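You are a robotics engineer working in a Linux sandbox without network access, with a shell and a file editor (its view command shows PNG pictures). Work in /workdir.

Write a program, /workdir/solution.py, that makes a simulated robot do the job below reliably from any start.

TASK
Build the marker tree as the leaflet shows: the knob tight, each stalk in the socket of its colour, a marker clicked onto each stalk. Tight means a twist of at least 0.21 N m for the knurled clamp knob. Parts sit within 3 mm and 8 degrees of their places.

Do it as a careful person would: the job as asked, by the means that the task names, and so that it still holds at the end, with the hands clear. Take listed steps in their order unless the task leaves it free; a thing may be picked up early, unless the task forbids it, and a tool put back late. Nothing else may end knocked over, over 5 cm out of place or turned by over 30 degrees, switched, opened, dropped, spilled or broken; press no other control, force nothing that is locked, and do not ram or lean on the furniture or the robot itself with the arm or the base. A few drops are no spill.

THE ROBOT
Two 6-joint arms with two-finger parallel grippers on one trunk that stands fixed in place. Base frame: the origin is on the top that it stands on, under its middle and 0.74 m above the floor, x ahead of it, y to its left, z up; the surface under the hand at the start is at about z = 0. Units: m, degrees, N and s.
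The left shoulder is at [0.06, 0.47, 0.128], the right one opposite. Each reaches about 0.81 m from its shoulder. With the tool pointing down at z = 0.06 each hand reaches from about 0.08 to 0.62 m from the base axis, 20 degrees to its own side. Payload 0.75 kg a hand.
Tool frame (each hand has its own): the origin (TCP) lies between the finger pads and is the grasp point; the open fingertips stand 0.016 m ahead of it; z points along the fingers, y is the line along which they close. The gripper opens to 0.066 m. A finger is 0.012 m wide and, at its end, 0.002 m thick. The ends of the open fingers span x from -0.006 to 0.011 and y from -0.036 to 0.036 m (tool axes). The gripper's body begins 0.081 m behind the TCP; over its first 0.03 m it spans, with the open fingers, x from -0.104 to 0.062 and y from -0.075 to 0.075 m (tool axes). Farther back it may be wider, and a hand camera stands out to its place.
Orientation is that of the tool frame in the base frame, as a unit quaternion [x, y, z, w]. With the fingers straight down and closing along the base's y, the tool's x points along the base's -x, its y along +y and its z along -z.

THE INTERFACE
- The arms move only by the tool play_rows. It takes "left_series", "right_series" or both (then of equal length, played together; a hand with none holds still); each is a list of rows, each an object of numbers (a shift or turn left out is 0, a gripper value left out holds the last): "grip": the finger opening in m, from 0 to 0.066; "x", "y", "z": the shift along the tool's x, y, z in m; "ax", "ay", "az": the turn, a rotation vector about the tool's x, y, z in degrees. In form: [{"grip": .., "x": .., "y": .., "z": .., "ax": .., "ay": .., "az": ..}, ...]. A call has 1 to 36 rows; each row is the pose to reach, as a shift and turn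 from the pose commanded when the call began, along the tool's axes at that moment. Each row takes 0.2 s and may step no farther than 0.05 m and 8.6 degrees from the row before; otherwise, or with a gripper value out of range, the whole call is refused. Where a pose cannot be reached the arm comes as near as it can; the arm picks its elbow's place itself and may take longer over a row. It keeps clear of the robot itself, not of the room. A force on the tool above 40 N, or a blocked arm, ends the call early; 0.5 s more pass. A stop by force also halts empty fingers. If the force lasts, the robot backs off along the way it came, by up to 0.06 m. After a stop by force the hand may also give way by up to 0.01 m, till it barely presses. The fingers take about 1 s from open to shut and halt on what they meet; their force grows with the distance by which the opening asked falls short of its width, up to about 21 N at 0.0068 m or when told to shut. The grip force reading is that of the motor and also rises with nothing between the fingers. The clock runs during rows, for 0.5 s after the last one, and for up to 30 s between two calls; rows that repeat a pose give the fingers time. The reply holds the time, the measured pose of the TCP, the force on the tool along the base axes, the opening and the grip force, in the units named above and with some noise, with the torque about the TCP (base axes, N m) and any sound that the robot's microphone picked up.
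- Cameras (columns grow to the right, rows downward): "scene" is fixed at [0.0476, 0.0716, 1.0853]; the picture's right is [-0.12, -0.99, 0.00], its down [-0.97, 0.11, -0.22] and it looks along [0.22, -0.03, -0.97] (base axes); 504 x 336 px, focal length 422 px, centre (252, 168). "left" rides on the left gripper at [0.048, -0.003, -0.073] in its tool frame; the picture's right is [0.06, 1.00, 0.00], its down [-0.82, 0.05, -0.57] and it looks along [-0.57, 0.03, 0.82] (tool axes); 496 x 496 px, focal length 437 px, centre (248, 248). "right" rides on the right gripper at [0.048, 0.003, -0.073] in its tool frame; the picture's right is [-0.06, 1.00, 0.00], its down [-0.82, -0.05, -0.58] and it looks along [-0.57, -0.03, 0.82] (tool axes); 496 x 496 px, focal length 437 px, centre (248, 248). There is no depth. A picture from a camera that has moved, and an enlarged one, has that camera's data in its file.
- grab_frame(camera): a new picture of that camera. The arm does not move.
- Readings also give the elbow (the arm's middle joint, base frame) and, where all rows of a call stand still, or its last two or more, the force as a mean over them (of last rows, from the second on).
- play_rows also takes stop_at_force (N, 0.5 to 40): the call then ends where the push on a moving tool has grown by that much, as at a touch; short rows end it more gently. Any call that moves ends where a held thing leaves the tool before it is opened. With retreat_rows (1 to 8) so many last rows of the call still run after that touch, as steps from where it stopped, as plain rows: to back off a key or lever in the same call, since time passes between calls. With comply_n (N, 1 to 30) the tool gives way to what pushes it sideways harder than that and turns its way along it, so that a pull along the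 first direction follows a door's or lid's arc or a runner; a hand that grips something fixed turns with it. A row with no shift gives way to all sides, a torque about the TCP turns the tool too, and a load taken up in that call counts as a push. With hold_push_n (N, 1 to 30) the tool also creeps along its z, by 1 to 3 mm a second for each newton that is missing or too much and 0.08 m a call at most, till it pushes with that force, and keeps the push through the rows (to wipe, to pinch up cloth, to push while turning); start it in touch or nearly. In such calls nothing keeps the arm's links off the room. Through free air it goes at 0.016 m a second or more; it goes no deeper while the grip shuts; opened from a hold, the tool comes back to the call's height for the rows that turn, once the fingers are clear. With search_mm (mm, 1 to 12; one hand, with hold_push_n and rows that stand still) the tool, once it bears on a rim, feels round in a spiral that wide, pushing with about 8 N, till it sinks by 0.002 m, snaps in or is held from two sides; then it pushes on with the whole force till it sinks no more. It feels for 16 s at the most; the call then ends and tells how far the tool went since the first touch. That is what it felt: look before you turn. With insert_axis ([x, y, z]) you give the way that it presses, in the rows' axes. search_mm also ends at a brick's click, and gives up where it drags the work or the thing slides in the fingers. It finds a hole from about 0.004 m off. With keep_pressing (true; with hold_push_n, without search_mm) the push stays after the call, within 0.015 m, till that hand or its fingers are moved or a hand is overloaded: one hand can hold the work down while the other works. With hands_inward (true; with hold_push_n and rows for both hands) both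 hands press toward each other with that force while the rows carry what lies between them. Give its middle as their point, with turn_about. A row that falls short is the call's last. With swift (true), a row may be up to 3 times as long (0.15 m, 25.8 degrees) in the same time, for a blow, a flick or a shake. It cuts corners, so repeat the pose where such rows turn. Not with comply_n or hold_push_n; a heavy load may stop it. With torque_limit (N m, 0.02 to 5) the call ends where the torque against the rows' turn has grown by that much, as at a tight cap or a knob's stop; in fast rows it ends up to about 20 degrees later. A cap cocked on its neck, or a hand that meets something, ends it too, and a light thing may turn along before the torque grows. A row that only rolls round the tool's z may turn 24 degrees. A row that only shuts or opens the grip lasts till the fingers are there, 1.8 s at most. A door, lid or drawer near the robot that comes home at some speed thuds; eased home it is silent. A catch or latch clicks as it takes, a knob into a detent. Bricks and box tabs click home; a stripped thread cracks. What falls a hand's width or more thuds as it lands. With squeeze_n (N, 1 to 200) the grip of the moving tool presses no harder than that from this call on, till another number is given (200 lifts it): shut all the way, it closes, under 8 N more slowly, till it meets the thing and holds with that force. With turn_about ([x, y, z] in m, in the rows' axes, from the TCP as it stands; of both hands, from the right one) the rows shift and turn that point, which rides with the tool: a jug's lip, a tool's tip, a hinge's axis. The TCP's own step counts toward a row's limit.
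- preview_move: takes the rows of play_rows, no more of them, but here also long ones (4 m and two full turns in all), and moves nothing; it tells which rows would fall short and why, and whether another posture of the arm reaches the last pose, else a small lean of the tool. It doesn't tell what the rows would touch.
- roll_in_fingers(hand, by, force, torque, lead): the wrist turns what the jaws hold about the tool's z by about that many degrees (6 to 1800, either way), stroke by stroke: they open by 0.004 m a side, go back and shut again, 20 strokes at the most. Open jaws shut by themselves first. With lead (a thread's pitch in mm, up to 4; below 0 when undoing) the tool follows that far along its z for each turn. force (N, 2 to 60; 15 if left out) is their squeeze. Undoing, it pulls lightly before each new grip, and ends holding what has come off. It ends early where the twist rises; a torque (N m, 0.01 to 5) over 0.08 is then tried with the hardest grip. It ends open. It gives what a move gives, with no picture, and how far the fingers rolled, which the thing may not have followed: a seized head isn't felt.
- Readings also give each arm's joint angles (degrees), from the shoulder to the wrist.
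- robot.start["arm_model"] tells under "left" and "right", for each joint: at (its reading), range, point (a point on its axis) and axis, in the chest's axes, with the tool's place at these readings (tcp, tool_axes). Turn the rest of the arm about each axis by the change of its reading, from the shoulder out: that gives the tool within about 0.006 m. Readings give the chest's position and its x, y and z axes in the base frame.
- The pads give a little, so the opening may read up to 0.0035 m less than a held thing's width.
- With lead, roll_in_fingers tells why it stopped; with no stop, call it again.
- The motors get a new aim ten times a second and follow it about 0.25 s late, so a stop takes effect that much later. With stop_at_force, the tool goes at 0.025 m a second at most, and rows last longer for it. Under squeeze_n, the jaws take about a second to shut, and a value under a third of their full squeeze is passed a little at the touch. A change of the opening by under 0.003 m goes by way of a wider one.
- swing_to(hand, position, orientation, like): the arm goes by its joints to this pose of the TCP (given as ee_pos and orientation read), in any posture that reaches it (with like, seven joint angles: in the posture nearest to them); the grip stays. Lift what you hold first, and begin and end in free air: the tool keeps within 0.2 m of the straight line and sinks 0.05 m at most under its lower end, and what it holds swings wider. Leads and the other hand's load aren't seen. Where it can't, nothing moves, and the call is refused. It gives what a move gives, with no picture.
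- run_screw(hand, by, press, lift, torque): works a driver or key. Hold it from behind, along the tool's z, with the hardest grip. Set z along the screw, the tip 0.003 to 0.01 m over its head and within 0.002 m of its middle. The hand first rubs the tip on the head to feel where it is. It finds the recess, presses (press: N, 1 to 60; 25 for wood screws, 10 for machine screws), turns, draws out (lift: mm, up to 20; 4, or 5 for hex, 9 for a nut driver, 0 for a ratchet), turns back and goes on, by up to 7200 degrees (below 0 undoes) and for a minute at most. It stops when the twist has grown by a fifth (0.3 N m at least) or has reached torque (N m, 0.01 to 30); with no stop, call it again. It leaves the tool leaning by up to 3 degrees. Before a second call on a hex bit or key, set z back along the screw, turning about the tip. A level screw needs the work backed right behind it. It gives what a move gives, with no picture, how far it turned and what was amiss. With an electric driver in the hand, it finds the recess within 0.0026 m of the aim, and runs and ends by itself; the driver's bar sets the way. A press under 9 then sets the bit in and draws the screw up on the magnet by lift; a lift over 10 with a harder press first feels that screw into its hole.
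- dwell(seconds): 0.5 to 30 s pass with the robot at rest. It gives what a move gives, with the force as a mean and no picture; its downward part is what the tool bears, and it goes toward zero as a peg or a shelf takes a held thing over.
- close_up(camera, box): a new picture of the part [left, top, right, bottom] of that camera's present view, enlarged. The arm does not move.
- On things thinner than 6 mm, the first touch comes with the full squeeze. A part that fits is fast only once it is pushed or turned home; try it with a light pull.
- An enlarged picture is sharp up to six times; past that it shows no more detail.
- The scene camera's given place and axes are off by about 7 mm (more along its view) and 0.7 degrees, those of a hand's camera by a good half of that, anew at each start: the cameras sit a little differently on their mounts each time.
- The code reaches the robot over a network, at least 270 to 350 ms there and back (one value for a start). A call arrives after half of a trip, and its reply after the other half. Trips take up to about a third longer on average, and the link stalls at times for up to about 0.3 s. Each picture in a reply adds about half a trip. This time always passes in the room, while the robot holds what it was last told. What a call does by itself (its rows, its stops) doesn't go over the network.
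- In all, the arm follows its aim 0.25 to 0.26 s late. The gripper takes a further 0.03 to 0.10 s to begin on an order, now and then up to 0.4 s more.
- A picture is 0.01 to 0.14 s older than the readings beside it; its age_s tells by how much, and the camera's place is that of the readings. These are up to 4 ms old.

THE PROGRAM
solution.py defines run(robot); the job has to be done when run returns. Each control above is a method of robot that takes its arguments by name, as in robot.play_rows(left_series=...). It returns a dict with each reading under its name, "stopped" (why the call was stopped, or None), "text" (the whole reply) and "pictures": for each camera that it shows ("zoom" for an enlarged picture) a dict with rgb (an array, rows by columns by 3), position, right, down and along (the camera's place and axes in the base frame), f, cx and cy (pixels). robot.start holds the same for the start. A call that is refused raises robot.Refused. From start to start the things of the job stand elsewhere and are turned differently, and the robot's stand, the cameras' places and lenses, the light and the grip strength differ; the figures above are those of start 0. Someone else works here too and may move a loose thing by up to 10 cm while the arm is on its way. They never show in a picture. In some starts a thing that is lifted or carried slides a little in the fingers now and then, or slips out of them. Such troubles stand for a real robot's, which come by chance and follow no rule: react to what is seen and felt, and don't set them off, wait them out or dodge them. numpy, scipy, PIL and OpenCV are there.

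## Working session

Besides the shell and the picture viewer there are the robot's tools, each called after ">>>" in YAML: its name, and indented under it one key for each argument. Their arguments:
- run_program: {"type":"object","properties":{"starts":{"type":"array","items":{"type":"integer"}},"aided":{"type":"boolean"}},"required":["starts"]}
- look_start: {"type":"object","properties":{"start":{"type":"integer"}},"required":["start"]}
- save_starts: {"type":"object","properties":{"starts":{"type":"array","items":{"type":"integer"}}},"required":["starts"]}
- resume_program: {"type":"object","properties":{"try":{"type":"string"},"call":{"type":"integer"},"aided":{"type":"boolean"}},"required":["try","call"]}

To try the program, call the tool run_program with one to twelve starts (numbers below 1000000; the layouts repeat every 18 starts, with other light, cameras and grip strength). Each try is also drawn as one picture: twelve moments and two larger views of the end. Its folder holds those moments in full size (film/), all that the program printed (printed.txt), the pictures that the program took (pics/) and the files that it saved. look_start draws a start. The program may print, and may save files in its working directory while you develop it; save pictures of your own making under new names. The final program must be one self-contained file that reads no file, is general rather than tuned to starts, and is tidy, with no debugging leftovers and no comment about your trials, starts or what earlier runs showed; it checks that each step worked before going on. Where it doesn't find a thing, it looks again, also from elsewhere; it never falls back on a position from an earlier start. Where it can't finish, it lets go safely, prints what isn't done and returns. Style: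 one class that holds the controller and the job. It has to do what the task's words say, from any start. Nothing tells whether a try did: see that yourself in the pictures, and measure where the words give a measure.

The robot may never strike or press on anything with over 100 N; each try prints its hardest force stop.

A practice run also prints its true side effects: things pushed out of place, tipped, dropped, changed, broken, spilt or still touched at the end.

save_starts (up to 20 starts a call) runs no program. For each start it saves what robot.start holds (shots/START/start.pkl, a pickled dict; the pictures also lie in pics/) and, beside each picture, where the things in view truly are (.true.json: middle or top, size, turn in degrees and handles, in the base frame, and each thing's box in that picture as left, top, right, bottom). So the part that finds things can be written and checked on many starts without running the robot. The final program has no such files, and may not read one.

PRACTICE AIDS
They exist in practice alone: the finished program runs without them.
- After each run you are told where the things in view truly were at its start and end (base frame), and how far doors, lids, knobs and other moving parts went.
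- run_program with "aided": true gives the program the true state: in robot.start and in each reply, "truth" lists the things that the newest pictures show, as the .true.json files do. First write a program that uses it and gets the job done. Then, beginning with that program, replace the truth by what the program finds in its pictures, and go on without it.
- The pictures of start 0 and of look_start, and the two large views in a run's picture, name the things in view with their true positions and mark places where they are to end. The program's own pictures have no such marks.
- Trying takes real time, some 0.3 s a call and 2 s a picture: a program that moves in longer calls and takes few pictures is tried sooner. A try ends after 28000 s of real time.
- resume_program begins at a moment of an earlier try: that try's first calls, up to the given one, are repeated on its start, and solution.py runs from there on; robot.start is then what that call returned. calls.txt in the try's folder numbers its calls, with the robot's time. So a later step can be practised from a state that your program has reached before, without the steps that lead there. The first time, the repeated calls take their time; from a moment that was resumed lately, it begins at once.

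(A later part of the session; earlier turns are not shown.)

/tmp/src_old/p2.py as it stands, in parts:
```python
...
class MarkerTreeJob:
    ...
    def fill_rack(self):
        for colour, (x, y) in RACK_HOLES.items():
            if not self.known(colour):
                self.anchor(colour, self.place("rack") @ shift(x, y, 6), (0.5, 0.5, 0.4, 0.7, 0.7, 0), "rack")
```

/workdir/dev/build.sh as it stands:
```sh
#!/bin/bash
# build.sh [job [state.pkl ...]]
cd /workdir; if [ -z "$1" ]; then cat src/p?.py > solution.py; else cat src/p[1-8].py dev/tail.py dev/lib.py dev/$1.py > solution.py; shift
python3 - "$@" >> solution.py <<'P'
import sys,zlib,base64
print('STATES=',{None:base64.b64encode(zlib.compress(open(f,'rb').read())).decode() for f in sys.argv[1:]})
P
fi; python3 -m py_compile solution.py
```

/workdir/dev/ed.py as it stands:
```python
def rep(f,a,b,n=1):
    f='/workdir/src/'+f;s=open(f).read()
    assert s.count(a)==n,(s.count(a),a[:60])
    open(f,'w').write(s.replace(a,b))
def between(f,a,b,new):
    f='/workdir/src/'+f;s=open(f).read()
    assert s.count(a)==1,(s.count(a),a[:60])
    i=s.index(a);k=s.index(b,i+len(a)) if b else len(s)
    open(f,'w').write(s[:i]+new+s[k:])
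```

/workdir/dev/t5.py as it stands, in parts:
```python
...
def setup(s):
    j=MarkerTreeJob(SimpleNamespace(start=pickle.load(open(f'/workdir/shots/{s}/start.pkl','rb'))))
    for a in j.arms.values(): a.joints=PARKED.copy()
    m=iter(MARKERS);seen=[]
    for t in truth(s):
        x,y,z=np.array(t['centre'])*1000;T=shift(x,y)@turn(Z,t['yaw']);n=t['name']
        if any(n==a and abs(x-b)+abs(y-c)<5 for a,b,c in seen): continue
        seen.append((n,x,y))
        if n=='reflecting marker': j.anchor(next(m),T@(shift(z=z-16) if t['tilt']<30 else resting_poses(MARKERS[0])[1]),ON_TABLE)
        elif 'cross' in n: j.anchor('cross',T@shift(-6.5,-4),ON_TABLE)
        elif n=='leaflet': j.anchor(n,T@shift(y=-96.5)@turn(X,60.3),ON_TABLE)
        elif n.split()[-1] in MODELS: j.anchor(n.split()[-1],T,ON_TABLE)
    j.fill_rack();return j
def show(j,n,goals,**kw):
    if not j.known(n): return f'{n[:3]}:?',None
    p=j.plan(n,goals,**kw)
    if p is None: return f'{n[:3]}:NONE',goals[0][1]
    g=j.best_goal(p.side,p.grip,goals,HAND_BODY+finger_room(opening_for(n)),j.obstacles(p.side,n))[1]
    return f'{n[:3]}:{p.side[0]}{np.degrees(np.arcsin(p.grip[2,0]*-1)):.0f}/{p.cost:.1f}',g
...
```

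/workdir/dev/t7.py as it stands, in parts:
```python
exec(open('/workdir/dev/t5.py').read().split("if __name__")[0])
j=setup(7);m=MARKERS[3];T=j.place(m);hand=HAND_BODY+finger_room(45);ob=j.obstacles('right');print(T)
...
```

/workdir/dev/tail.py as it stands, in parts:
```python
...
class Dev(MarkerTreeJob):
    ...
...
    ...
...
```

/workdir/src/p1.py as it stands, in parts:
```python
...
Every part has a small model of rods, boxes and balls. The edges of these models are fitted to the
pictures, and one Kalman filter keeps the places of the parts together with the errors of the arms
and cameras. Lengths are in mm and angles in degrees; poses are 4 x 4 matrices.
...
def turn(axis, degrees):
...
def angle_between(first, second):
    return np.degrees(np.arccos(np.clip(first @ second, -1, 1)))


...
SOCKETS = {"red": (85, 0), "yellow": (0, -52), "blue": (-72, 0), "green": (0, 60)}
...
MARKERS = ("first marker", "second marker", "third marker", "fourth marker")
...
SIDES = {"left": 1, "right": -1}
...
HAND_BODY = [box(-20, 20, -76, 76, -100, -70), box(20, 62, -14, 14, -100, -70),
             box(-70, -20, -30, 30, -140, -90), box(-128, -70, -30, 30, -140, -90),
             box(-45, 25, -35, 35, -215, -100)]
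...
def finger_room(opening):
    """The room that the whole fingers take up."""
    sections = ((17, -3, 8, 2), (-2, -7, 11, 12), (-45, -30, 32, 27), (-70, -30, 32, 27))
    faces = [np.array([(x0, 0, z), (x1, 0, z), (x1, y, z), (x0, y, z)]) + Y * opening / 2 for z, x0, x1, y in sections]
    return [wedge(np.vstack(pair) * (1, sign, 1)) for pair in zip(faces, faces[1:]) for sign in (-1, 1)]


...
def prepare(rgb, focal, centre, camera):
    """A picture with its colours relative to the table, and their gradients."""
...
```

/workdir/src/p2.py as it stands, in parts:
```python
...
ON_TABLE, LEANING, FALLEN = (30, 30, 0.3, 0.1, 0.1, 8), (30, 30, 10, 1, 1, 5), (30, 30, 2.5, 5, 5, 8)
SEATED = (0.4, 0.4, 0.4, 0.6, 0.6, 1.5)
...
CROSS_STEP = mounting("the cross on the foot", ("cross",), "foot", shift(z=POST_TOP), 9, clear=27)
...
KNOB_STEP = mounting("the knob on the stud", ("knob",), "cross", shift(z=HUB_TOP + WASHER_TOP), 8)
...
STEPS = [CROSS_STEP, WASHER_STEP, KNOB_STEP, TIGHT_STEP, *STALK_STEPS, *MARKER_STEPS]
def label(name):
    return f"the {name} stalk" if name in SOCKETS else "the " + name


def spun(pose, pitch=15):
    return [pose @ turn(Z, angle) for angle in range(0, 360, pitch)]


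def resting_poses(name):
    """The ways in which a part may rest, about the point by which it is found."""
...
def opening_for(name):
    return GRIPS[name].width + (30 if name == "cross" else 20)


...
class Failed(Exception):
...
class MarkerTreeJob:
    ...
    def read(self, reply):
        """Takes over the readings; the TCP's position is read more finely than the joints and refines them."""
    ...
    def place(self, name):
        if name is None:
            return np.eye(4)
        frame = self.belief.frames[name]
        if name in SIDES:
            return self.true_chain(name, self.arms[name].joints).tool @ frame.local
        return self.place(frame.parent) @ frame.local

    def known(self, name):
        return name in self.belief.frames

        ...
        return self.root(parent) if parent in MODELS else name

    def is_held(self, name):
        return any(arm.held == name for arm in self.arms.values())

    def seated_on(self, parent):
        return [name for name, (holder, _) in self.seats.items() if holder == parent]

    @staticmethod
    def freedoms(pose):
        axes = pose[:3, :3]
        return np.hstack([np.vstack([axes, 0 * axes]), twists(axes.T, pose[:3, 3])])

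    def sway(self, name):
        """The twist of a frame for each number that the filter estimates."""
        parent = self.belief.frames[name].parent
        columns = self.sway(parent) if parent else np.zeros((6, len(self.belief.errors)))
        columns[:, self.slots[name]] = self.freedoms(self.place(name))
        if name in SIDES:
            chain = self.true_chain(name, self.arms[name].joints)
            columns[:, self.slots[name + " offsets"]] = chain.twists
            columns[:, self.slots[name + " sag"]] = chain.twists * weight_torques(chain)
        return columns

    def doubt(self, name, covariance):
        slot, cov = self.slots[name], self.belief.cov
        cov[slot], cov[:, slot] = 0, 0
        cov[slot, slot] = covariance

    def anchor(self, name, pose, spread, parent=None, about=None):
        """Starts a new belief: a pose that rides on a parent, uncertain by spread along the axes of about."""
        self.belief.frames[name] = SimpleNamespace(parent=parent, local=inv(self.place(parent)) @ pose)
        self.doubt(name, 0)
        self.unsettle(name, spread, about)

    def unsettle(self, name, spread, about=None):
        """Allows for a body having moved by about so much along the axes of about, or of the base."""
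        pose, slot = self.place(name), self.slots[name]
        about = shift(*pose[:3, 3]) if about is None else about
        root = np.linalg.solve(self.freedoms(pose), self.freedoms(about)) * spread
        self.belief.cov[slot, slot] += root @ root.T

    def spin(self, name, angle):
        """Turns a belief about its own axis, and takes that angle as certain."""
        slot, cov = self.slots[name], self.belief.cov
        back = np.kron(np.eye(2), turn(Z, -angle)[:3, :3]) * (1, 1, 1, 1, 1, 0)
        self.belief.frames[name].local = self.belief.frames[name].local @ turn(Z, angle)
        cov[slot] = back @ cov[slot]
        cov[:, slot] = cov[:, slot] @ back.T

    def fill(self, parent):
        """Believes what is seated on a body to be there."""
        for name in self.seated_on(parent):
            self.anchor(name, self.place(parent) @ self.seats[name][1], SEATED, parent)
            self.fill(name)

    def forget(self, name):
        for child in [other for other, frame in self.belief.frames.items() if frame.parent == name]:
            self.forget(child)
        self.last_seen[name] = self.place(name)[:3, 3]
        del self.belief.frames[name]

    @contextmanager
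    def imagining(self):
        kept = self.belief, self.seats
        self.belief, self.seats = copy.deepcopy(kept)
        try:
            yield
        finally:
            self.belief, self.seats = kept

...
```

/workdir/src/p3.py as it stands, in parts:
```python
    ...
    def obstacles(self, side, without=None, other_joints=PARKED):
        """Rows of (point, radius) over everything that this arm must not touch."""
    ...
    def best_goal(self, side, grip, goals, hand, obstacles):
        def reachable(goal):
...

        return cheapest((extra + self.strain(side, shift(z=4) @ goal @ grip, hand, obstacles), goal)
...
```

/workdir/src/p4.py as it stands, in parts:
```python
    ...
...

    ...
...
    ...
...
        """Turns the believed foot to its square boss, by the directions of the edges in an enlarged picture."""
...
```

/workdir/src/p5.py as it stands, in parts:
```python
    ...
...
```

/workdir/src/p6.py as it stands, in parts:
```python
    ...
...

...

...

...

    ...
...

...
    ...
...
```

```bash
            raise Failed(f"a call was refused: {refusal}") from refusal
        if "left_ee_pos" in reply:
            self.read(reply)
        self.caught |= "snap" in str(reply.get("heard"))
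''')
between('p3.py','    def play(self, side, aims','    def aims_along','''    def play(self, side, aims, **options):
        """Plays rows through these joint aims; False if a torque limit ended them."""
        arm = self.arms[side]
        for first in range(0, len(aims), 36):
            batch = aims[first:first + 36]
            rows = rows_between(linkage(side, arm.aim).tool, [linkage(side, aim).tool for aim in batch])
            stopped = self.ask("play_rows", **{side + "_series": rows}, **options)["stopped"]
            arm.aim = None if stopped else batch[-1]
            if stopped and "torque grew" in stopped:
                return False
            if stopped:
                raise Failed("the arm was " + stopped)
        return True

''')
between('p3.py','    def press(self, side','    def set_fingers','''    def roll(self, side, angle, pace=23, hold=0, **options):
        """Rolls the hand about its own axis, clockwise when it points down; False if a torque limit ended it."""
        arm, count = self.arms[side], int(abs(angle) / pace) + 1
        travel = -SIDES[side] * angle * np.eye(6)[5]
        aims = [arm.aim + travel * min(i + 1, count) / count for i in range(count + hold)]
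        through = self.play(side, aims, **options)
        if not through:
            self.regain_aim(side)
        return through

    def back_off(self, side, motion):
        """Moves the hand along this shift, or as much of it as is within reach."""
        for share in (1, 0.6, 0.3):
            pose = shift(*share * motion) @ self.place(side)
            joints = self.readings_for(side, pose)
            if joints is not None and joints[2] > 12:
                return self.glide(side, pose, free=False)

''')
rep('p3.py','''        routes = [[goal]]
        for detour in ([], [np.r_[(start[0] + goal[0]) / 2, PARKED[1:]]], [READY]):
            for level in (60, 110, 170, 240, 330, 430):
''','''        routes = [] if self.blind() else [[goal]]
        for detour in ([], [np.r_[(start[0] + goal[0]) / 2, PARKED[1:]]], [READY]):
            for level in (260, 330, 430) if self.blind() else (60, 110, 170, 240, 330, 430):
''')
rep('p3.py','''    def travel(self, side, goal):''','''    def blind(self):
        """Whether something tall may stand where nothing is believed to be."""
        return not all(self.known(name) for name in ("foot", *self.seated_on("rack")))

    def travel(self, side, goal):''')
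between('p3.py','    def plan(self, name',None,'''    def plan(self, name, goals, upright=False):
        """The easiest way to take a part and bring it to one of the goals, given as (cost, pose)."""
        hand = HAND_BODY + finger_room(opening_for(name))
        best, here = SimpleNamespace(cost=np.inf, name=name), self.place(name)
        for side in SIDES:
            around, ahead = self.obstacles(side), self.obstacles(side, name)
            for extra, grips in grip_choices(name, here, upright):
                if extra < best.cost:
                    cost, grip = cheapest((self.strain(side, here @ grip, hand, around), grip) for grip in grips)
                    if extra + cost < best.cost:
                        cost += extra + self.best_goal(side, grip, goals, hand, ahead)[0]
                        if cost < best.cost:
                            best = SimpleNamespace(cost=cost, name=name, side=side, grip=grip)
        return best

    def best_goal(self, side, grip, goals, hand, obstacles):
        def reachable(goal):
            return self.readings_for(side, shift(z=HOVER) @ goal @ grip) is not None

        return cheapest((extra + self.strain(side, shift(z=4) @ goal @ grip, hand, obstacles), goal)
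                        for extra, goal in goals if extra < np.inf and reachable(goal))

''')
rep('p2.py','TRIES = 10\n','TRIES, HOVER = 10, 55\n')

# ---- p4
rep('p4.py','''        return prepare(whole, 3 * plain["f"], (3 * plain["cx"], 3 * plain["cy"]), "scene")
''','''        self.table_view = prepare(whole, 3 * plain["f"], (3 * plain["cx"], 3 * plain["cy"]), "scene")
        return self.table_view
''')
between('p4.py','    def look(self, side',None,'''    def look(self, side):
        """Takes a picture with a hand's camera and fits all that is known; returns it with what was borne out."""
        view, arm = self.picture(side), self.arms[side]
        if not arm.held and arm.opening > 30 and self.see(view, side):
            arm.fingers_seen = True
        view.seen = {name: self.see(view, name) for name in SEARCH_ORDER[1:] if self.known(name) and not self.is_held(name)}
        return view

    def look_at(self, side, target, distance, swerve=0, lean=0):
        """Looks at a point, from the arm's own side or so far round from it; None if the camera cannot get there."""
        heading = np.degrees(np.arctan2(target[1] - 470 * SIDES[side], target[0] - 60))
        pose = self.viewpoint(side, np.array(target, float), distance, pointing_down(heading + swerve, lean))
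        if pose is None:
            return None
        self.park(other_side(side))
        self.go_to(side, pose)
        return self.look(side)

    def nearer_first(self, point):
        return sorted(SIDES, key=lambda side: (bool(self.arms[side].held), -SIDES[side] * point[1]))

    def missing(self):
        return [name for name in PARTS if not self.known(name)]

    def find_missing(self, view):
        for name in SEARCH_ORDER:
            if not self.known(name) and (name not in self.seats or self.seats[name][0] == "rack"):
                if not self.find(view, name) and name in MARKERS:
                    break

    def search_views(self):
        """Pictures round where the missing parts were last seen, from the scene camera, and all over the table."""
        for spot in [self.last_seen[name] for name in self.missing() if name in self.last_seen and not self.blind()]:
            yield self.look_at(self.nearer_first(spot)[0], (*spot[:2], 10), 300)
        for side in SIDES:
            self.park(side)
        yield self.overview()
        for swerve, side in itertools.product((0, 80, -80), SIDES):
            for x, y in SWEEP:
                yield self.look_at(side, (x, y * SIDES[side], 0), 420 if self.blind() else 330, swerve)

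    def locate(self, *names):
        """Makes sure that one of these parts is known, by a search for all that are missing."""
        if not any(map(self.known, names)):
            for view in filter(None, self.search_views()):
                self.find_missing(view)
                if not self.missing():
                    break
        if not any(map(self.known, names)):
            raise Failed(f"{label(names[0])} is nowhere to be seen")

    def survey(self):
        """Finds the things, and learns the errors of each arm and camera from several looks at them."""
        for side, arm in self.arms.items():
            self.follow(side, [np.r_[arm.joints[0], arm.joints[1] - 20, arm.joints[2:]], PARKED])
        self.find_missing(self.overview())
        self.locate("foot")
        for side in ("right", "left"):
            foot, own = self.place("foot")[:3, 3] + 30 * Z, (260, 270 * SIDES[side], 0)
            for target, distance, swerve in ((foot, 330, 0), (foot, 250, 65), (foot, 250, -65), (own, 330, 0)):
                view = self.look_at(side, target, 420 if self.blind() else distance, swerve)
                if view:
                    self.find_missing(view)
        for name in self.missing()[:1]:
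            self.locate(name)

    def measure_boss(self, side, swerve):
        """Turns the believed foot to its square boss, by the directions of the edges in an enlarged picture."""
        view = self.look_at(side, carry(self.place("foot"), BOSS_TOP * Z), 150, swerve, 20)
        if not view:
            return False
        self.insist(view, "foot")
        foot = self.place("foot")
        view = self.enlarged(side, carry(foot, BOSS_TOP * Z), 124)
        eye = inv(foot) @ self.place(view.camera)
        x, y = np.meshgrid(*[np.arange(-9, 9.1, 0.2)] * 2)
        points = np.dstack([x, y, np.full_like(x, BOSS_TOP - 0.4)])
        down, right = np.gradient(cv2.GaussianBlur(sample(view.tone, project(view, eye, points))[..., 0], (0, 0), 1.5))
        stud = rod(5, BOSS_TOP - 1, STUD_TOP + 1, "metal")
        clear = np.isinf(pierce(stud, eye[:3, 3], unit(points.reshape(-1, 3) - eye[:3, 3]))[0])
        slopes = (right + 1j * down)[clear.reshape(x.shape) & (np.hypot(x, y) < 8)]
        vote = (slopes ** 4 / (abs(slopes) ** 2 + 1e-12)).sum() / (abs(slopes) ** 2).sum()
        if abs(vote) > 0.3:
            self.spin("foot", np.degrees(np.angle(vote)) / 4)
        return abs(vote) > 0.3

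    def track(self, view, name):
        """Like see, but allows for a held part having slid, or another having been pushed a little."""
        before = copy.deepcopy(self.belief)
        seen = self.see(view, name)
        support = self.support(view, name) if seen else 0
        if seen is None or support > 0.85:
            return seen
        steady, self.belief = self.belief, before
        if self.is_held(name):
            self.unsettle(name, (3, 0.3, 4, 1, 10, 1), self.pad(self.belief.frames[name].parent, name))
        else:
            self.unsettle(self.root(name), (5, 5, 0, 0, 0, 4))
        if self.see(view, name) and self.support(view, name) > support + 0.1:
            return True
        self.belief = steady
        return seen

    def insist(self, view, name):
        """Fails, with the belief put right as far as this picture allows, unless a body is where it was."""
        seen, root = self.track(view, name), self.root(name)
        if seen and name == root and name in (*MARKERS, *SOCKETS):
            support = self.support(view, name)
            if support < 0.85 and self.find(view, name, support + 0.08, self.place(name)):
                raise Failed(f"{label(name)} rests otherwise than it seemed")
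        if seen is False:
            if root != "foot" or not self.see(view, "foot"):
                self.mirages.append(self.place(name)[:3, 3])
                self.forget(root)
                self.find_missing(view)
            elif name not in self.seats:
                self.forget(name)
            raise Failed(f"{label(name)} is not where it was")

    def confirm(self, side, name=None):
        """Fits the held part, a body, and all that is joined to that body, to a new picture."""
        view, held = self.picture(side), self.arms[side].held
        if held and not self.holds(side):
            raise Failed(f"{label(held)} has left the fingers")
        if held:
            self.track(view, held)
        if name:
            self.insist(view, name)
            for other in MODELS:
                if self.known(other) and other != name and self.root(other) == self.root(name):
                    self.see(view, other)

''')
open('/workdir/src/p5.py','w').write('''    # ------------------------------------------------------------------------------------- handling

    def pad(self, side, name):
        """The frame between the fingers at which they hold this part."""
        return self.place(side) @ shift(GRIPS[name].pad[0], 0, GRIPS[name].pad[1])

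    def holds(self, side):
        return bool(self.arms[side].held) and self.arms[side].opening > 3

    def grasp(self, plan):
        """Closes the fingers on a part, looking at it again and again on the way."""
        name, side, arm = plan.name, plan.side, self.arms[plan.side]
        hand = HAND_BODY + finger_room(opening_for(name))

        def tool(back=0):
            return self.place(name) @ plan.grip @ shift(z=-back)

        self.park(other_side(side))
        for swerve in (0, 60, -60):
            if not arm.fingers_seen:
                self.look_at(side, self.place(name)[:3, 3], 300, swerve)
        obstacles = self.obstacles(side)
        self.go_to(side, tool(next((back for back in (100, 70) if self.strain(side, tool(back), hand, obstacles) < np.inf), 45)))
        self.set_fingers(side, opening_for(name))
        self.confirm(side, name)
        self.go_to(side, tool(30))
        self.confirm(side, name)
        if self.clearance(side, self.line_to(side, tool())[-1], hand, self.obstacles(side)) < 0:
            raise Failed(f"there is no room for the hand at {label(name)}")
        self.glide(side, tool(5), ease=False)
        self.confirm(side, name)
        for _ in range(3):
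            if max(abs(between(self.place(side), tool())[:3])) > 1.2:
                self.steer(side, tool())
        self.set_fingers(side, 0)
        if abs(arm.opening + 1.5 - GRIPS[name].width) > 4:
            raise Failed(f"the fingers missed {label(name)}")

    def take(self, plan):
        name, side = plan.name, plan.side
        self.grasp(plan)
        tool, pose = self.place(side), self.place(name)
        aside = (inv(tool) @ pose @ plan.grip)[1, 3]
        self.arms[side].held, self.caught = name, False
        self.seats.pop(name, None)
        self.fallen.discard(name)
        self.anchor(name, shift(*-aside * tool[:3, 1]) @ pose, (1.2, 0.4, 1.2, 1.2, 2.5, 1.2), side, self.pad(side, name))
        self.glide(side, shift(z=28) @ tool, 6, False)
        self.confirm(side)

    def choose_goal(self, side, goals):
        """The easiest goal for the held part, as it lies in the fingers; None if there is none."""
        name = self.arms[side].held
        hand = HAND_BODY + finger_room(opening_for(name) - 6)
        cost, goal = self.best_goal(side, inv(self.belief.frames[name].local), goals, hand, self.obstacles(side))
        return goal if cost < np.inf else None

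    def over_seat(self, name, parent, seat):
        return between(self.place(parent) @ seat, self.place(name))

    def line_up(self, side, parent, seat, clear, entry):
        """Brings the held part down over its seat in steps that shrink, each making up for the error of the last."""
        name = self.arms[side].held

        def tool(height):
            return self.place(parent) @ shift(z=height) @ seat @ inv(self.belief.frames[name].local)

        self.park(other_side(side))
        self.go_to(side, tool(min(clear + 45, HOVER)))
        self.confirm(side, parent)
        self.glide(side, tool(clear + 14), ease=False)
        self.confirm(side, parent)
        for count in range(12):
            miss = apart(self.place(parent) @ seat, self.place(name))
            height = miss[2] - entry
            if height < 3.5 and norm(miss[:2]) < 0.9 or height < 0.5:
                return
            lower = entry + max(2, height - 8, 0.45 * height)
            self.steer(side, tool(min(lower, miss[2])), self.belief.frames[name].local[:3, 3])
            if count == 1:
                self.confirm(side, parent)

    def lower(self, side, parent, seat, push):
        """Lowers the held part until it clicks, or is held up so that the aim runs ahead of it by push."""
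        name, ahead = self.arms[side].held, 0
        height = apart(self.place(parent) @ seat, self.place(name))[2]
        while ahead < push and height > -3 and not self.caught:
            stride, before = np.clip(height - 2, 3.5, 5), height
            self.advance(side, -stride * Z)
            height = apart(self.place(parent) @ seat, self.place(name))[2]
            ahead += stride - (before - height)

    def let_go(self, side):
        """Opens the fingers and draws back; where the part is has to be seen anew."""
        arm = self.arms[side]
        if arm.held:
            self.forget(arm.held)
            if not self.holds(side):
                self.fallen.add(arm.held)
        arm.held, self.caught = None, False
        self.set_fingers(side, min(arm.opening + 15, FULL_OPENING))
        self.back_off(side, -45 * self.place(side)[:3, 2])

    def set_down(self, side, goals):
        """Puts the held part on the table, at one of the goals."""
        name, goal = self.arms[side].held, self.choose_goal(side, goals)
        if goal is None:
            raise Failed(f"there is no place to put {label(name)} down")
        self.line_up(side, None, goal, 0, 3)
        self.lower(side, None, goal, 6)
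        pose = self.place(name)
        self.let_go(side)
        self.anchor(name, shift(*pose[:2, 3] - goal[:2, 3]) @ goal, (3, 3, 0.3, 0.1, 0.1, 3))
        self.confirm(side, name)

    def insert(self, side, step, seat):
        """Brings the held part onto its seat, and fails, still holding it, if it does not go home."""
        name = self.arms[side].held
        x, y, angle = RETRY_SHIFTS[len(self.jams) % len(RETRY_SHIFTS)]
        self.line_up(side, step.parent, shift(x, y) @ seat @ turn(Z, angle), step.clear, step.entry)
        self.lower(side, step.parent, seat, step.push)
        if step is KNOB_STEP:
            home = self.start_thread(side)
        elif name in MARKERS:
            home = self.caught
        else:
            self.confirm(side)
            home = apart(self.place(step.parent) @ seat, self.place(name))[2] < 4
        if not home:
            self.jams.append(seat)
            raise Failed(f"{label(name)} did not go home")

    def check_seat(self, side, name, step, seat, highest=2.5):
        """Sees whether a part that was let go is on its seat, and records it if so."""
        def seen_in(view):
            self.anchor(name, self.place(step.parent) @ seat, (0.5, 0.5, 4, 2, 2, 2), step.parent)
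            if view and self.track(view, step.parent) is not False and self.see(view, name):
                return True
            del self.belief.frames[name]

        middle = carry(self.place(step.parent) @ seat, SKINS[name].mean(0))
        self.seats.pop(name, None)
        if not (seen_in(self.picture(side)) or any(seen_in(self.look_at(side, middle, 200, swerve, 10)) for swerve in (0, 70))):
            self.fallen.add(name)
            raise Failed(f"{label(name)} is not on its seat")
        miss = self.over_seat(name, step.parent, seat)
        if miss[2] > highest or norm(miss[3:5]) > 6:
            raise Failed(f"{label(name)} sits too high or askew")
        self.fallen.discard(name)
        self.seats[name] = step.parent, self.belief.frames[name].local

    # ------------------------------------------------------------------------------------- the knob

    def free_roll(self, side):
        """The least and the greatest roll that the hand is free to make from here."""
        obstacles = self.obstacles(side)

        def free(angle):
            joints = self.arms[side].joints - SIDES[side] * angle * np.eye(6)[5]
            return abs(joints[5]) < 155 and self.clearance(side, joints, HAND_BODY, obstacles) > 8

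        return [max(itertools.takewhile(free, range(way, 32 * way, way)), key=abs, default=0) for way in (-10, 10)]

    def start_thread(self, side):
        """Turns the knob back on the stud and then on, and tries with a light pull whether the thread has it."""
        back, on = self.free_roll(side)
        self.roll(side, back, 12)
        self.caught = True
        self.roll(side, on - back, 12, torque_limit=0.15)
        height = self.place(side)[2, 3]
        self.advance(side, 10 * Z)
        self.caught = self.place(side)[2, 3] - height < 3.5
        self.regain_aim(side)
        self.unsettle("foot", (2, 2, 0, 0, 0, 2))
        return self.caught

    def twist(self, side):
        """The torque with which the wrist turns the hand, friction included."""
        return np.dot(self.reply[side + "_ft_torque"], -self.place(side)[:3, 2])

    def turn_home(self, side, span, friction):
        """Twists on in small steps until the knob resists firmly or the fingers keep slipping; returns the peak twist."""
        twists = []
        for _ in range(int(span / 4)):
            self.roll(side, 4, 2.1, 2)
            twists.append(self.twist(side) - friction)
            firm = sum(twist > 0.1 for twist in twists)
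            if sum(twist > FIRM_TWIST for twist in twists) > 1 or firm > 12 or len(twists) > 12 and not firm:
                break
        return np.mean(sorted(twists)[-2:])

    def tighten(self):
        """Runs the knob down stroke by stroke, and twists it tight."""
        self.locate("knob")
        plan = self.plan("knob", [(0, self.place("knob"))], True)
        if plan.cost == np.inf:
            raise Failed("no hand can get at the knob")
        side, frictions, snug, twist = plan.side, [], False, 0
        self.grasp(plan)
        span = np.ptp(self.free_roll(side))
        for _ in range(int(2400 / max(span, 60)) + 5):
            self.set_fingers(side, GRIPS["knob"].width + 12)
            self.roll(side, self.free_roll(side)[0], hold=2)
            frictions.append(-self.twist(side))
            self.set_fingers(side, 0)
            if snug:
                twist = self.turn_home(side, span, max(np.median(frictions), 0.08) + 0.03)
                snug = twist > 0.1
            else:
                self.advance(side, -THREAD_PITCH * span / 360 * Z)
                snug = not self.roll(side, span, 12, torque_limit=0.15)
            if twist > LEAST_TWIST:
                break
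        self.let_go(side)
        self.unsettle("foot", (3, 3, 0, 0, 0, 4))
        self.check_seat(side, "knob", KNOB_STEP, KNOB_STEP.seat, KNOB_STEP.entry)
        if twist <= LEAST_TWIST or self.over_seat("knob", "cross", KNOB_STEP.seat)[2] > 2:
            raise Failed("the knob is not tight on the washer")
        self.tight = True
        print(f"The knob holds a twist of {twist:.2f} N m.")

''')
open('/workdir/src/p6.py','w').write('''    # ------------------------------------------------------------------------------------ the steps

    def is_done(self, step):
        return self.tight if step is TIGHT_STEP else any(name in step.parts for name in self.seated_on(step.parent))

    def to_do(self):
        return [step for step in STEPS if not self.is_done(step)]

    def spare(self, step):
        """The parts that could serve for a step."""
        return [name for name in step.parts if name not in MARKERS or name not in self.seats]

    def goals(self, step):
        """The poses that a step's part may take, each with its cost; one at which it jammed costs more."""
        seats = zip(self.turn_costs, spun(step.seat, 90)) if step is CROSS_STEP else ((0, seat) for seat in spun(step.seat))
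        return [(cost + 2 * sum(abs(between(seat, jam)[5]) < 40 for jam in self.jams), self.place(step.parent) @ seat)
                for cost, seat in seats]

    def plan_step(self, step, goals):
        plans = [self.plan(name, goals, step is KNOB_STEP) for name in self.spare(step) if self.known(name)]
        return min(plans, key=lambda plan: plan.cost, default=None)

    def rehearse(self, quarter):
        """Goes through the remaining steps in mind, with the cross at this quarter turn; the cost for each part."""
        costs = {}
        with self.imagining():
            for step in self.to_do():
                if step.parts and self.known(step.parent):
                    seats = [spun(step.seat, 90)[quarter]] if step is CROSS_STEP else spun(step.seat, 30)
                    plan = self.plan_step(step, [(0, self.place(step.parent) @ seat) for seat in seats])
                    if plan:
                        costs[plan.name] = plan.cost
                        self.seats[plan.name] = step.parent, seats[0]
                        self.anchor(plan.name, self.place(step.parent) @ seats[0], SEATED, step.parent)
        return costs

    def free_spots(self, name):
        """Poses on bare table with room round them, those within easy reach of both arms first."""
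        room = 125 if name in ("cross", *SOCKETS) else 55
        taken = self.obstacles("left", name)
        taken = taken[taken[:, 2] < 120]
        disc = np.array([(x, y, 0) for x in range(-30, 31, 6) for y in range(-30, 31, 6)])
        tone = self.table_view.tone
        for x, y in sorted(itertools.product(range(120, 441, 20), range(-340, 341, 20)),
                           key=lambda spot: np.hypot(spot[0] - 60, abs(spot[1]) + 470) + 2 * max(200 - spot[0], 0)):
            patch = sample(tone, project(self.table_view, self.place("scene"), disc + (x, y, 0)))
            if (np.min(norm(taken[:, :2] - (x, y), axis=1) - taken[:, 3]) > room and np.ptp(patch, axis=0).max() < 0.15
                    and norm(self.place("foot")[:2, 3] - (x, y)) > room + 75):
                yield shift(x, y)

    def resting_goals(self, name, spot):
        lying = resting_poses(name)[1::3] if name in SOCKETS else []
        return [(0, spot @ rest) for rest in lying] + [(5 * bool(lying), pose) for pose in spun(spot)]

    def relay(self, name, quarter):
        """Moves a part to a spot from which it can be mounted when its turn comes."""
        spots = []
        for spot in self.free_spots(name):
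            if len(spots) < 12 and all(norm(spot - other) > 50 for other in spots):
                spots.append(spot)
                goals = self.resting_goals(name, spot)
                plan = self.plan(name, goals)
                if plan.cost < np.inf:
                    with self.imagining():
                        self.anchor(name, goals[0][1], ON_TABLE)
                        better = self.rehearse(quarter).get(name, 0) < np.inf
                    if better:
                        self.take(plan)
                        return self.set_down(plan.side, goals)
        raise Failed(f"no hand can bring {label(name)} to its seat")

    def put_aside(self, side):
        name = self.arms[side].held
        spots = sorted(self.free_spots(name), key=lambda spot: norm(spot[:2, 3] - (260, 250 * SIDES[side])))
        self.set_down(side, [goal for spot in spots[:40:8] for goal in self.resting_goals(name, spot)])

    def prepare_tree(self):
        """Chooses the turn of the cross that leaves the later steps easiest, and fetches parts that it would shut in."""
        sides = self.nearer_first(self.place("foot")[:3, 3])
        if not any(self.measure_boss(side, swerve) for swerve in (0, 50, -50) for side in sides):
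            raise Failed("the square boss of the foot does not show")
        rehearsals = [self.rehearse(quarter) for quarter in range(4)]
        self.turn_costs = [sum(min(cost, 25) for name, cost in costs.items() if name != "cross") for costs in rehearsals]
        quarter = np.argmin([total + min(costs.get("cross", 0), 60) for total, costs in zip(self.turn_costs, rehearsals)])
        for name in MARKERS:
            if rehearsals[quarter].get(name) == np.inf and not any(map(self.holds, SIDES)):
                self.relay(name, quarter)

    def fetch(self, step):
        self.locate(*self.spare(step))
        plan = self.plan_step(step, self.goals(step))
        if plan.cost == np.inf:
            self.relay(plan.name, np.argmin(self.turn_costs or [0]))
            plan = self.plan_step(step, self.goals(step))
        if plan.cost == np.inf:
            raise Failed(f"no hand can bring {label(plan.name)} to its seat")
        self.take(plan)

    def mount(self, step):
        self.locate(step.parent)
        if step is CROSS_STEP and not self.turn_costs:
            self.prepare_tree()
        if not any(map(self.holds, SIDES)):
            self.fetch(step)
        side = next(filter(self.holds, SIDES))
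        name, goal = self.arms[side].held, self.choose_goal(side, self.goals(step))
        askew = step is KNOB_STEP and angle_between(-self.place(name)[:3, 2], self.place(side)[:3, 2]) > 6
        if name not in step.parts or goal is None or askew:
            self.put_aside(side)
            raise Failed(f"{label(name)} has to be taken anew")
        seat = inv(self.place(step.parent)) @ goal
        try:
            self.insert(side, step, seat)
        except Failed:
            if not self.caught and (self.holds(side) or name in MARKERS or not self.known(step.parent)):
                raise
        self.let_go(side)
        self.check_seat(side, name, step, seat, step.entry if step is KNOB_STEP else 2.5)

    def inspect(self):
        """Looks the tree over, and strikes off stalks and markers that are not on it."""
        self.locate("foot")
        top = self.place("foot")[:3, 3] + 110 * Z
        sides = self.nearer_first(top)
        views = list(filter(None, (self.look_at(side, top, 300, swerve, 20) for side in sides for swerve in (25, -25))))
        for name in (*MARKERS, *SOCKETS):
            verdicts = [view.seen.get(name) for view in views]
            if name in self.seats and self.root(name) == "foot" and True not in verdicts and verdicts.count(False) > 1:
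                print(f"{label(name).capitalize()} is no longer on the tree.")
                for gone in (*self.seated_on(name), name):
                    self.seats.pop(gone)
                    self.fallen.add(gone)
                self.forget(name)

    def recover(self):
        """Brings the hands clear after a failure; a part that is still held stays in the fingers."""
        for side, arm in self.arms.items():
            if self.holds(side) and not self.caught:
                self.back_off(side, 40 * Z)
            elif max(abs(arm.joints - PARKED)) > 5:
                self.let_go(side)

    def build(self):
        tries, upset, inspected = Counter(), False, False
        while max(tries.values(), default=0) < TRIES and (self.to_do() or not inspected):
            step = next(iter(self.to_do()), None)
            try:
                if upset:
                    self.recover()
                if step is TIGHT_STEP:
                    self.tighten()
                elif step:
                    self.mount(step)
                else:
                    self.inspect()
                upset, inspected, self.jams = False, step is None, []
            except Failed as trouble:
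                title = step.title if step else "the last look"
                print(f"Trouble with {title}: {trouble}.")
                tries[title] += 1
                upset = True

    def withdraw(self):
        """Puts down what is still held and takes both hands away."""
        for side in SIDES:
            for action in (self.put_aside, self.let_go, self.park):
                try:
                    if self.arms[side].held or action == self.park:
                        action(side)
                except Failed as trouble:
                    print(f"Trouble in withdrawing the {side} hand: {trouble}.")

    def run(self):
        try:
            self.survey()
        except Failed as trouble:
            print(f"Trouble with the first look round: {trouble}.")
        if self.known("foot"):
            self.build()
        self.withdraw()
        titles = [step.title for step in self.to_do()]
        print("Not done: " + "; ".join(titles) + "." if titles else "The marker tree is built.")

''')
E
cat > dev/jall.py <<'E'
def job(d):
    d.run()
E
python3 - <<'E'
s=open('/workdir/dev/tail.py').read()
s=s.replace("    def find(s,v,n):\n        r=super().find(v,n);","    def find(s,v,n,*a):\n        r=super().find(v,n,*a);")
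s=s.replace("    def report(s):","""    def tr(s,*names):
        s.say('TRUTH',*[f"{t['name'][-6:]} {np.array(t['centre'])*1000} y{t['yaw']} t{t['tilt']};" for t in s.reply.get('truth',[]) if not names or any(n in t['name'] for n in names)])
    def mount(s,step):
        s.say('STEP',step.title);s.mark('%03d'%s.n)
        try: super().mount(step)
        except Failed as e: s.say('FAIL',e);raise
    def tighten(s):
        s.say('STEP tighten');s.mark('%03d'%s.n)
        try: super().tighten()
        except Failed as e: s.say('FAIL',e);raise
    def inspect(s): s.say('STEP inspect');s.mark('%03d'%s.n);super().inspect()
    def grasp(s,p):
        s.say('PLAN',p.name,p.side,'%.1f'%p.cost,'tilt %.0f'%angle_between(-p.grip[:3,2],Z),s.place(p.name)[:3,3]);super().grasp(p);s.say('GRASP open %.1f'%s.arms[p.side].opening,between(s.place(p.side),s.place(p.name)@p.grip))
    def rehearse(s,q):
        r=super().rehearse(q);s.say('REHEARSE',q,' '.join('%s:%.1f'%(k[:3],v) for k,v in r.items()));return r
    def line_up(s,side,parent,seat,*a):
        super().line_up(side,parent,seat,*a);s.say('LINED',apart(s.place(parent)@seat,s.place(s.arms[side].held)),'open %.1f'%s.arms[side].opening)
    def lower(s,side,parent,seat,*a):
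        super().lower(side,parent,seat,*a);s.say('LOWERED',apart(s.place(parent)@seat,s.place(s.arms[side].held)),'open %.1f'%s.arms[side].opening,s.reply[side+'_force'])
    def advance(s,side,m,*a):
        p=s.place(side)[:3,3];super().advance(side,m,*a);s.say('advance',m[2],s.place(side)[:3,3]-p,s.reply[side+'_force'])
    def roll(s,side,*a,**k):
        r=super().roll(side,*a,**k);s.say('roll',a,r,'q6 %.1f'%s.arms[side].joints[5],'twist %.2f'%s.twist(side),'open %.1f'%s.arms[side].opening,s.place(side)[:3,3]);return r
    def check_seat(s,side,name,step,seat,*a):
        try: super().check_seat(side,name,step,seat,*a)
        finally: s.say('SEAT',name,s.over_seat(name,step.parent,seat) if s.known(name) else None)
    def report(s):""")
s=s.replace("'view','t0','reply')})","'view','t0','reply','table_view')})")
s=s.replace("            if not hasattr(s,'lenses')","            s.table_view=None\n            if not hasattr(s,'lenses')")
s=s.replace("    def keep(s,v)","    def free_spots(s,n):\n        if s.table_view is None: s.overview()\n        return super().free_spots(n)\n    def keep(s,v)")
s=s.replace("if control not in('grab_frame','close_up') and (any(x) or r.get('stopped'))","if control not in('grab_frame','close_up') and (any(x) or r.get('stopped'))")
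open('/workdir/dev/tail.py','w').write(s)
E
: > dev/lib.py; dev/build.sh jall && python3 -m pyflakes solution.py 2>&1 | head
```

```text
python3.13: No module named pyflakes
```

```bash
cd /workdir && export OMP_NUM_THREADS=1 OPENBLAS_NUM_THREADS=1 && cat > dev/t16.py <<'E'
exec(open('/workdir/dev/t5.py').read().split('def show')[0].replace("j.fill_rack()","j.fill('rack')"))
for s in map(int,sys.argv[1:]):
    j=setup(s);t=time.time()
    p=j.reply['pictures']['scene'];j.table_view=prepare(p['rgb']*0+200,p['f'],(p['cx'],p['cy']),'scene')
    j.measure_boss=lambda *a:True
    log=[]
    def take(p): log.append(f'RELAY {p.name} {p.side} {p.cost:.1f} from {j.place(p.name)[:2,3]}');j.p=p
    def sd(side,goals): j.anchor(j.p.name,goals[0][1],ON_TABLE);log.append(f'to {goals[0][1][:2,3]}')
    j.take,j.set_down=take,sd
    try:
        j.prepare_tree();log.append(str(np.array(j.turn_costs)));out=[]
        for step in STEPS:
            if not step.parts: continue
            pl=j.plan_step(step,j.goals(step))
            if pl is None: out.append('?');continue
            if pl.cost==np.inf: j.relay(pl.name,np.argmin(j.turn_costs));pl=j.plan_step(step,j.goals(step))
            g=j.best_goal(pl.side,pl.grip,j.goals(step),HAND_BODY+finger_room(opening_for(pl.name)),j.obstacles(pl.side,pl.name))[1]
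            j.seats[pl.name]=step.parent,inv(j.place(step.parent))@g;j.anchor(pl.name,g,SEATED,step.parent)
            out.append(f'{pl.name[:3]}:{pl.side[0]}{angle_between(-pl.grip[:3,2],Z):.0f}/{pl.cost:.1f}')
    except Failed as e: log.append('FAILED '+str(e))
    print(s,*out,'%.0fs'%(time.time()-t),*log,flush=True)
E
(python3 dev/t16.py 0 1 2 3 4 5 6 7 8 > /tmp/a.txt 2>&1 & python3 dev/t16.py 9 10 11 12 13 14 15 16 17 > /tmp/b.txt 2>&1; wait); cat /tmp/a.txt /tmp/b.txt | cut -c1-330
```

```text
0 cro:l0/32.9 was:r0/4.2 kno:l0/2.9 red:r0/2.2 yel:r0/3.0 blu:r15/4.8 gre:r25/6.1 thi:r15/1.2 sec:r15/1.7 fou:r15/1.7 fir:r15/2.2 30s [30.4 32.1 30.1 30.8]
1 cro:l0/59.4 was:r15/5.6 kno:l0/2.9 red:r0/4.1 yel:r25/5.5 blu:r15/5.1 gre:r25/6.0 sec:r15/1.3 fir:l15/1.4 thi:l15/1.4 fou:r15/1.7 38s [58.8 59.7 60.6 57.1] RELAY knob right 1.3 from [450. -73.] to [220. -80.]
2 cro:l0/37.6 was:l0/4.2 kno:l0/2.2 red:r0/2.5 yel:r0/3.5 blu:r15/4.9 gre:r25/6.0 fou:r15/1.2 thi:r15/1.6 sec:l25/2.4 fir:r45/6.4 44s [35.  36.4 54.3 38.6]
3 cro:l0/32.3 was:r0/4.2 kno:r0/2.2 red:r0/2.5 yel:r0/3.4 blu:r15/4.8 gre:r25/6.1 sec:r15/1.4 fir:r15/1.7 thi:r15/1.8 fou:r15/1.9 24s [30.  29.9 30.2 30.2]
4 cro:l0/31.2 was:l0/4.2 kno:r0/2.2 red:r0/2.5 yel:r0/3.4 blu:r15/4.9 gre:l25/5.5 thi:r15/1.3 sec:l15/1.4 fir:l15/1.5 fou:r15/1.9 35s [29.1 30.6 31.4 34.4]
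5 cro:l15/60.8 was:l15/5.6 kno:r0/2.2 red:r0/3.8 yel:r0/3.3 blu:r15/4.9 gre:r25/6.1 fir:r15/1.4 thi:r15/1.7 fou:r15/1.8 sec:l25/2.7 40s [56.7 56.2 59.8 55.7] RELAY knob left 3.1 from [ 90. -30.] to [200.  40.]
6 cro:l0/31.4 was:l0/4.2 kno:r0/2.2 red:r0/2.5 yel:r0/3.4 blu:r15/4.9 gre:l25/5.4 thi:r15/1.3 fou:r15/1.3 sec:r25/2.3 fir:r15/1.8 33s [31.  30.7 29.2 30.2]
7 cro:l0/31.4 was:l0/4.2 kno:r0/2.2 red:r0/2.5 yel:r0/3.4 blu:r15/4.9 gre:l25/5.4 thi:r15/1.3 fou:r15/1.3 sec:r25/2.3 fir:r15/1.8 34s RELAY first marker right 1.9 from [89. -9.] to [340.   0.] FAILED no hand can bring the fourth marker to its seat
8 cro:l0/32.5 was:l0/4.3 kno:r0/2.2 red:r0/2.4 yel:r0/3.2 blu:r15/5.0 gre:r25/6.1 fir:r15/1.4 thi:r15/1.5 sec:r15/1.6 fou:r15/1.8 24s [29.6 29.7 29.6 29.7]
9 cro:l0/90.0 was:l0/4.2 kno:l0/2.2 red:l15/6.1 yel:r25/5.5 blu:r25/5.5 gre:l25/5.8 fou:l15/1.3 fir:l25/2.9 sec:r35/3.6 thi:l15/1.3 53s RELAY fourth marker right 2.1 from [ 220. -269.] to [200.  40.] [ 90.3  88.9 108.8  87.8] RELAY knob right 1.2 from [ 304. -170.] to [280. -20.] RELAY third marker right 1.8 from [ 267. -275.] t
10 cro:l0/31.4 was:l0/4.2 kno:l0/2.2 red:r0/2.5 yel:r0/3.3 blu:r15/5.0 gre:r25/5.8 fou:r15/1.2 sec:r15/1.3 fir:r15/1.7 thi:l15/1.9 34s [31.1 31.1 32.2 29.2]
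11 cro:l0/32.1 was:l0/4.2 kno:l0/2.3 red:r0/2.5 yel:r0/3.5 blu:r25/5.4 gre:l25/5.7 thi:r15/1.4 fou:r15/1.4 fir:l15/1.6 sec:l15/2.0 32s [35.8 31.1 30.  33.2]
12 cro:l0/69.9 was:l0/4.3 kno:l0/2.2 red:r45/8.0 yel:r45/8.6 blu:r35/6.9 gre:l25/5.6 fir:l15/1.2 thi:l15/1.6 fou:l25/2.7 sec:r35/3.8 37s [82.4 85.2 82.8 67.6] RELAY knob right 1.2 from [ 105. -155.] to [200.   0.]
13 cro:l0/32.8 was:l0/4.2 kno:l0/2.3 red:r0/2.5 yel:r15/3.8 blu:r15/4.9 gre:l25/5.4 sec:r15/1.9 fou:r15/1.5 fir:r15/1.5 thi:r15/1.8 33s [31.5 35.5 30.7 30.8]
14 cro:l0/31.2 was:r0/4.2 kno:r0/2.2 red:r0/2.4 yel:r0/3.2 blu:r15/5.0 gre:r25/6.0 fir:r15/1.2 thi:r15/1.3 sec:l15/1.2 fou:r15/1.4 29s [28.4 28.3 28.4 28.5]
15 cro:l0/37.9 was:l15/5.3 kno:l0/2.2 red:r0/3.5 yel:r0/3.3 blu:r25/5.3 gre:l25/5.9 fir:r15/1.3 sec:l15/1.3 fou:r25/2.9 thi:r35/4.0 34s [35.1 41.1 38.  36.9]
16 cro:l0/40.7 was:r15/5.8 kno:l0/3.5 red:r0/2.5 yel:r15/4.0 blu:r35/6.7 gre:l25/5.3 fir:r15/1.2 fou:l15/1.9 thi:l15/3.1 sec:r35/3.6 39s [40.4 39.6 37.9 39.9]
17 cro:r15/57.0 was:r0/4.2 kno:r0/2.2 red:r0/2.5 yel:r0/3.3 blu:r15/5.0 gre:r25/6.1 fir:r15/1.3 fou:l15/1.4 sec:r15/1.6 thi:r15/1.9 34s [52.6 52.8 52.3 52.2] RELAY knob left 2.5 from [443.   6.] to [200.   0.]
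```

```bash
cd /workdir && export OMP_NUM_THREADS=1 OPENBLAS_NUM_THREADS=1 && PYTHONPATH=$PYTHONPATH:/workdir/dev python3 - <<'E'
from ed import *
between('p6.py','    def rehearse(self','    def free_spots','''    def pretend(self, step, name, quarter):
        """Takes a step as done with this part, and the cross as standing at this quarter turn."""
        self.seats[name] = step.parent, step.seat @ turn(Z, 90 * quarter)
        self.anchor(name, self.place(step.parent) @ self.seats[name][1], SEATED, step.parent)

    def rehearse(self, quarter):
        """Goes through the remaining steps in mind; a list of (step, plan)."""
        plans = []
        with self.imagining():
            for step in self.to_do():
                if step.parts and self.known(step.parent):
                    seats = [step.seat @ turn(Z, 90 * quarter)] if step is CROSS_STEP else spun(step.seat, 30)
                    plan = self.plan_step(step, [(0, self.place(step.parent) @ seat) for seat in seats])
                    if plan:
                        plans.append((step, plan))
                        self.pretend(step, plan.name, quarter)
        return plans

    def could_mount(self, step, name, pose, quarter):
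        """Whether a part at this pose could be mounted once the steps before its own are done."""
        with self.imagining():
            self.anchor(name, pose, ON_TABLE)
            for earlier in itertools.takewhile(lambda other: other is not step, self.to_do()):
                for part in [part for part in self.spare(earlier) if part != name][:1]:
                    self.pretend(earlier, part, quarter)
            return self.plan(name, self.goals(step), step is KNOB_STEP).cost < np.inf

''')
between('p6.py','    def resting_goals(self','    def mount(self','''    @staticmethod
    def ways_to_rest(name, spot):
        """Lists of goals at a spot; within a list the part rests alike."""
        standing = [[(0, pose) for pose in spun(spot)]]
        lying = [[(1, spot @ rest)] for rest in resting_poses(name)[1::5 if name in SOCKETS else 2]]
        return lying if name in SOCKETS else standing + lying

    def relay(self, step, name, quarter):
        """Moves a part to a spot from which it can be mounted when its turn comes."""
        spots = []
        for spot in self.free_spots(name):
            if len(spots) < 12 and all(norm(spot - other) > 50 for other in spots):
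                spots.append(spot)
        for ways in zip(*(self.ways_to_rest(name, spot) for spot in spots)):
            for goals in ways:
                plan = self.plan(name, goals)
                if plan.cost < np.inf and self.could_mount(step, name, goals[0][1], quarter):
                    self.take(plan)
                    return self.set_down(plan.side, goals)
        raise Failed(f"no hand can bring {label(name)} to its seat")

    def put_aside(self, side):
        name = self.arms[side].held
        spots = sorted(self.free_spots(name), key=lambda spot: norm(spot[:2, 3] - (260, 250 * SIDES[side])))[:40:8]
        self.set_down(side, [goal for spot in spots for goals in self.ways_to_rest(name, spot) for goal in goals]
                      + [(9, pose) for spot in spots for pose in spun(spot)])

    def prepare_tree(self):
        """Chooses the turn of the cross that leaves the later steps easiest, and fetches markers that it would shut in."""
        sides = self.nearer_first(self.place("foot")[:3, 3])
        if not any(self.measure_boss(side, swerve) for swerve in (0, 50, -50) for side in sides):
            raise Failed("the square boss of the foot does not show")
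        rehearsals = [self.rehearse(quarter) for quarter in range(4)]
        self.turn_costs = [sum(min(plan.cost, 25) for _, plan in plans[1:]) for plans in rehearsals]
        quarter = np.argmin([sum(min(plan.cost, 25) for _, plan in plans) for plans in rehearsals])
        for step, plan in rehearsals[quarter]:
            if plan.name in MARKERS and plan.cost == np.inf and not any(map(self.holds, SIDES)):
                self.relay(step, plan.name, quarter)

    def fetch(self, step):
        self.locate(*self.spare(step))
        plan = self.plan_step(step, self.goals(step))
        if plan.cost == np.inf:
            self.relay(step, plan.name, 0)
            plan = self.plan_step(step, self.goals(step))
        if plan.cost == np.inf:
            raise Failed(f"no hand can bring {label(plan.name)} to its seat")
        self.take(plan)

''')
s=open('dev/tail.py').read()
s=s.replace("' '.join('%s:%.1f'%(k[:3],v) for k,v in r.items())","' '.join('%s:%.1f'%(p.name[:3],p.cost) for _,p in r)")
open('dev/tail.py','w').write(s)
s=open('dev/t16.py').read().replace("j.relay(pl.name,np.argmin(j.turn_costs))","j.relay(step,pl.name,0)").replace("log=[]","log=[];out=[]")
open('dev/t16.py','w').write(s)
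E
python3 dev/t16.py 7 | cut -c1-400; dev/build.sh jall
```

```text
7 27s RELAY first marker right 1.9 from [89. -9.] to [340.   0.] FAILED no hand can bring the fourth marker to its seat
```

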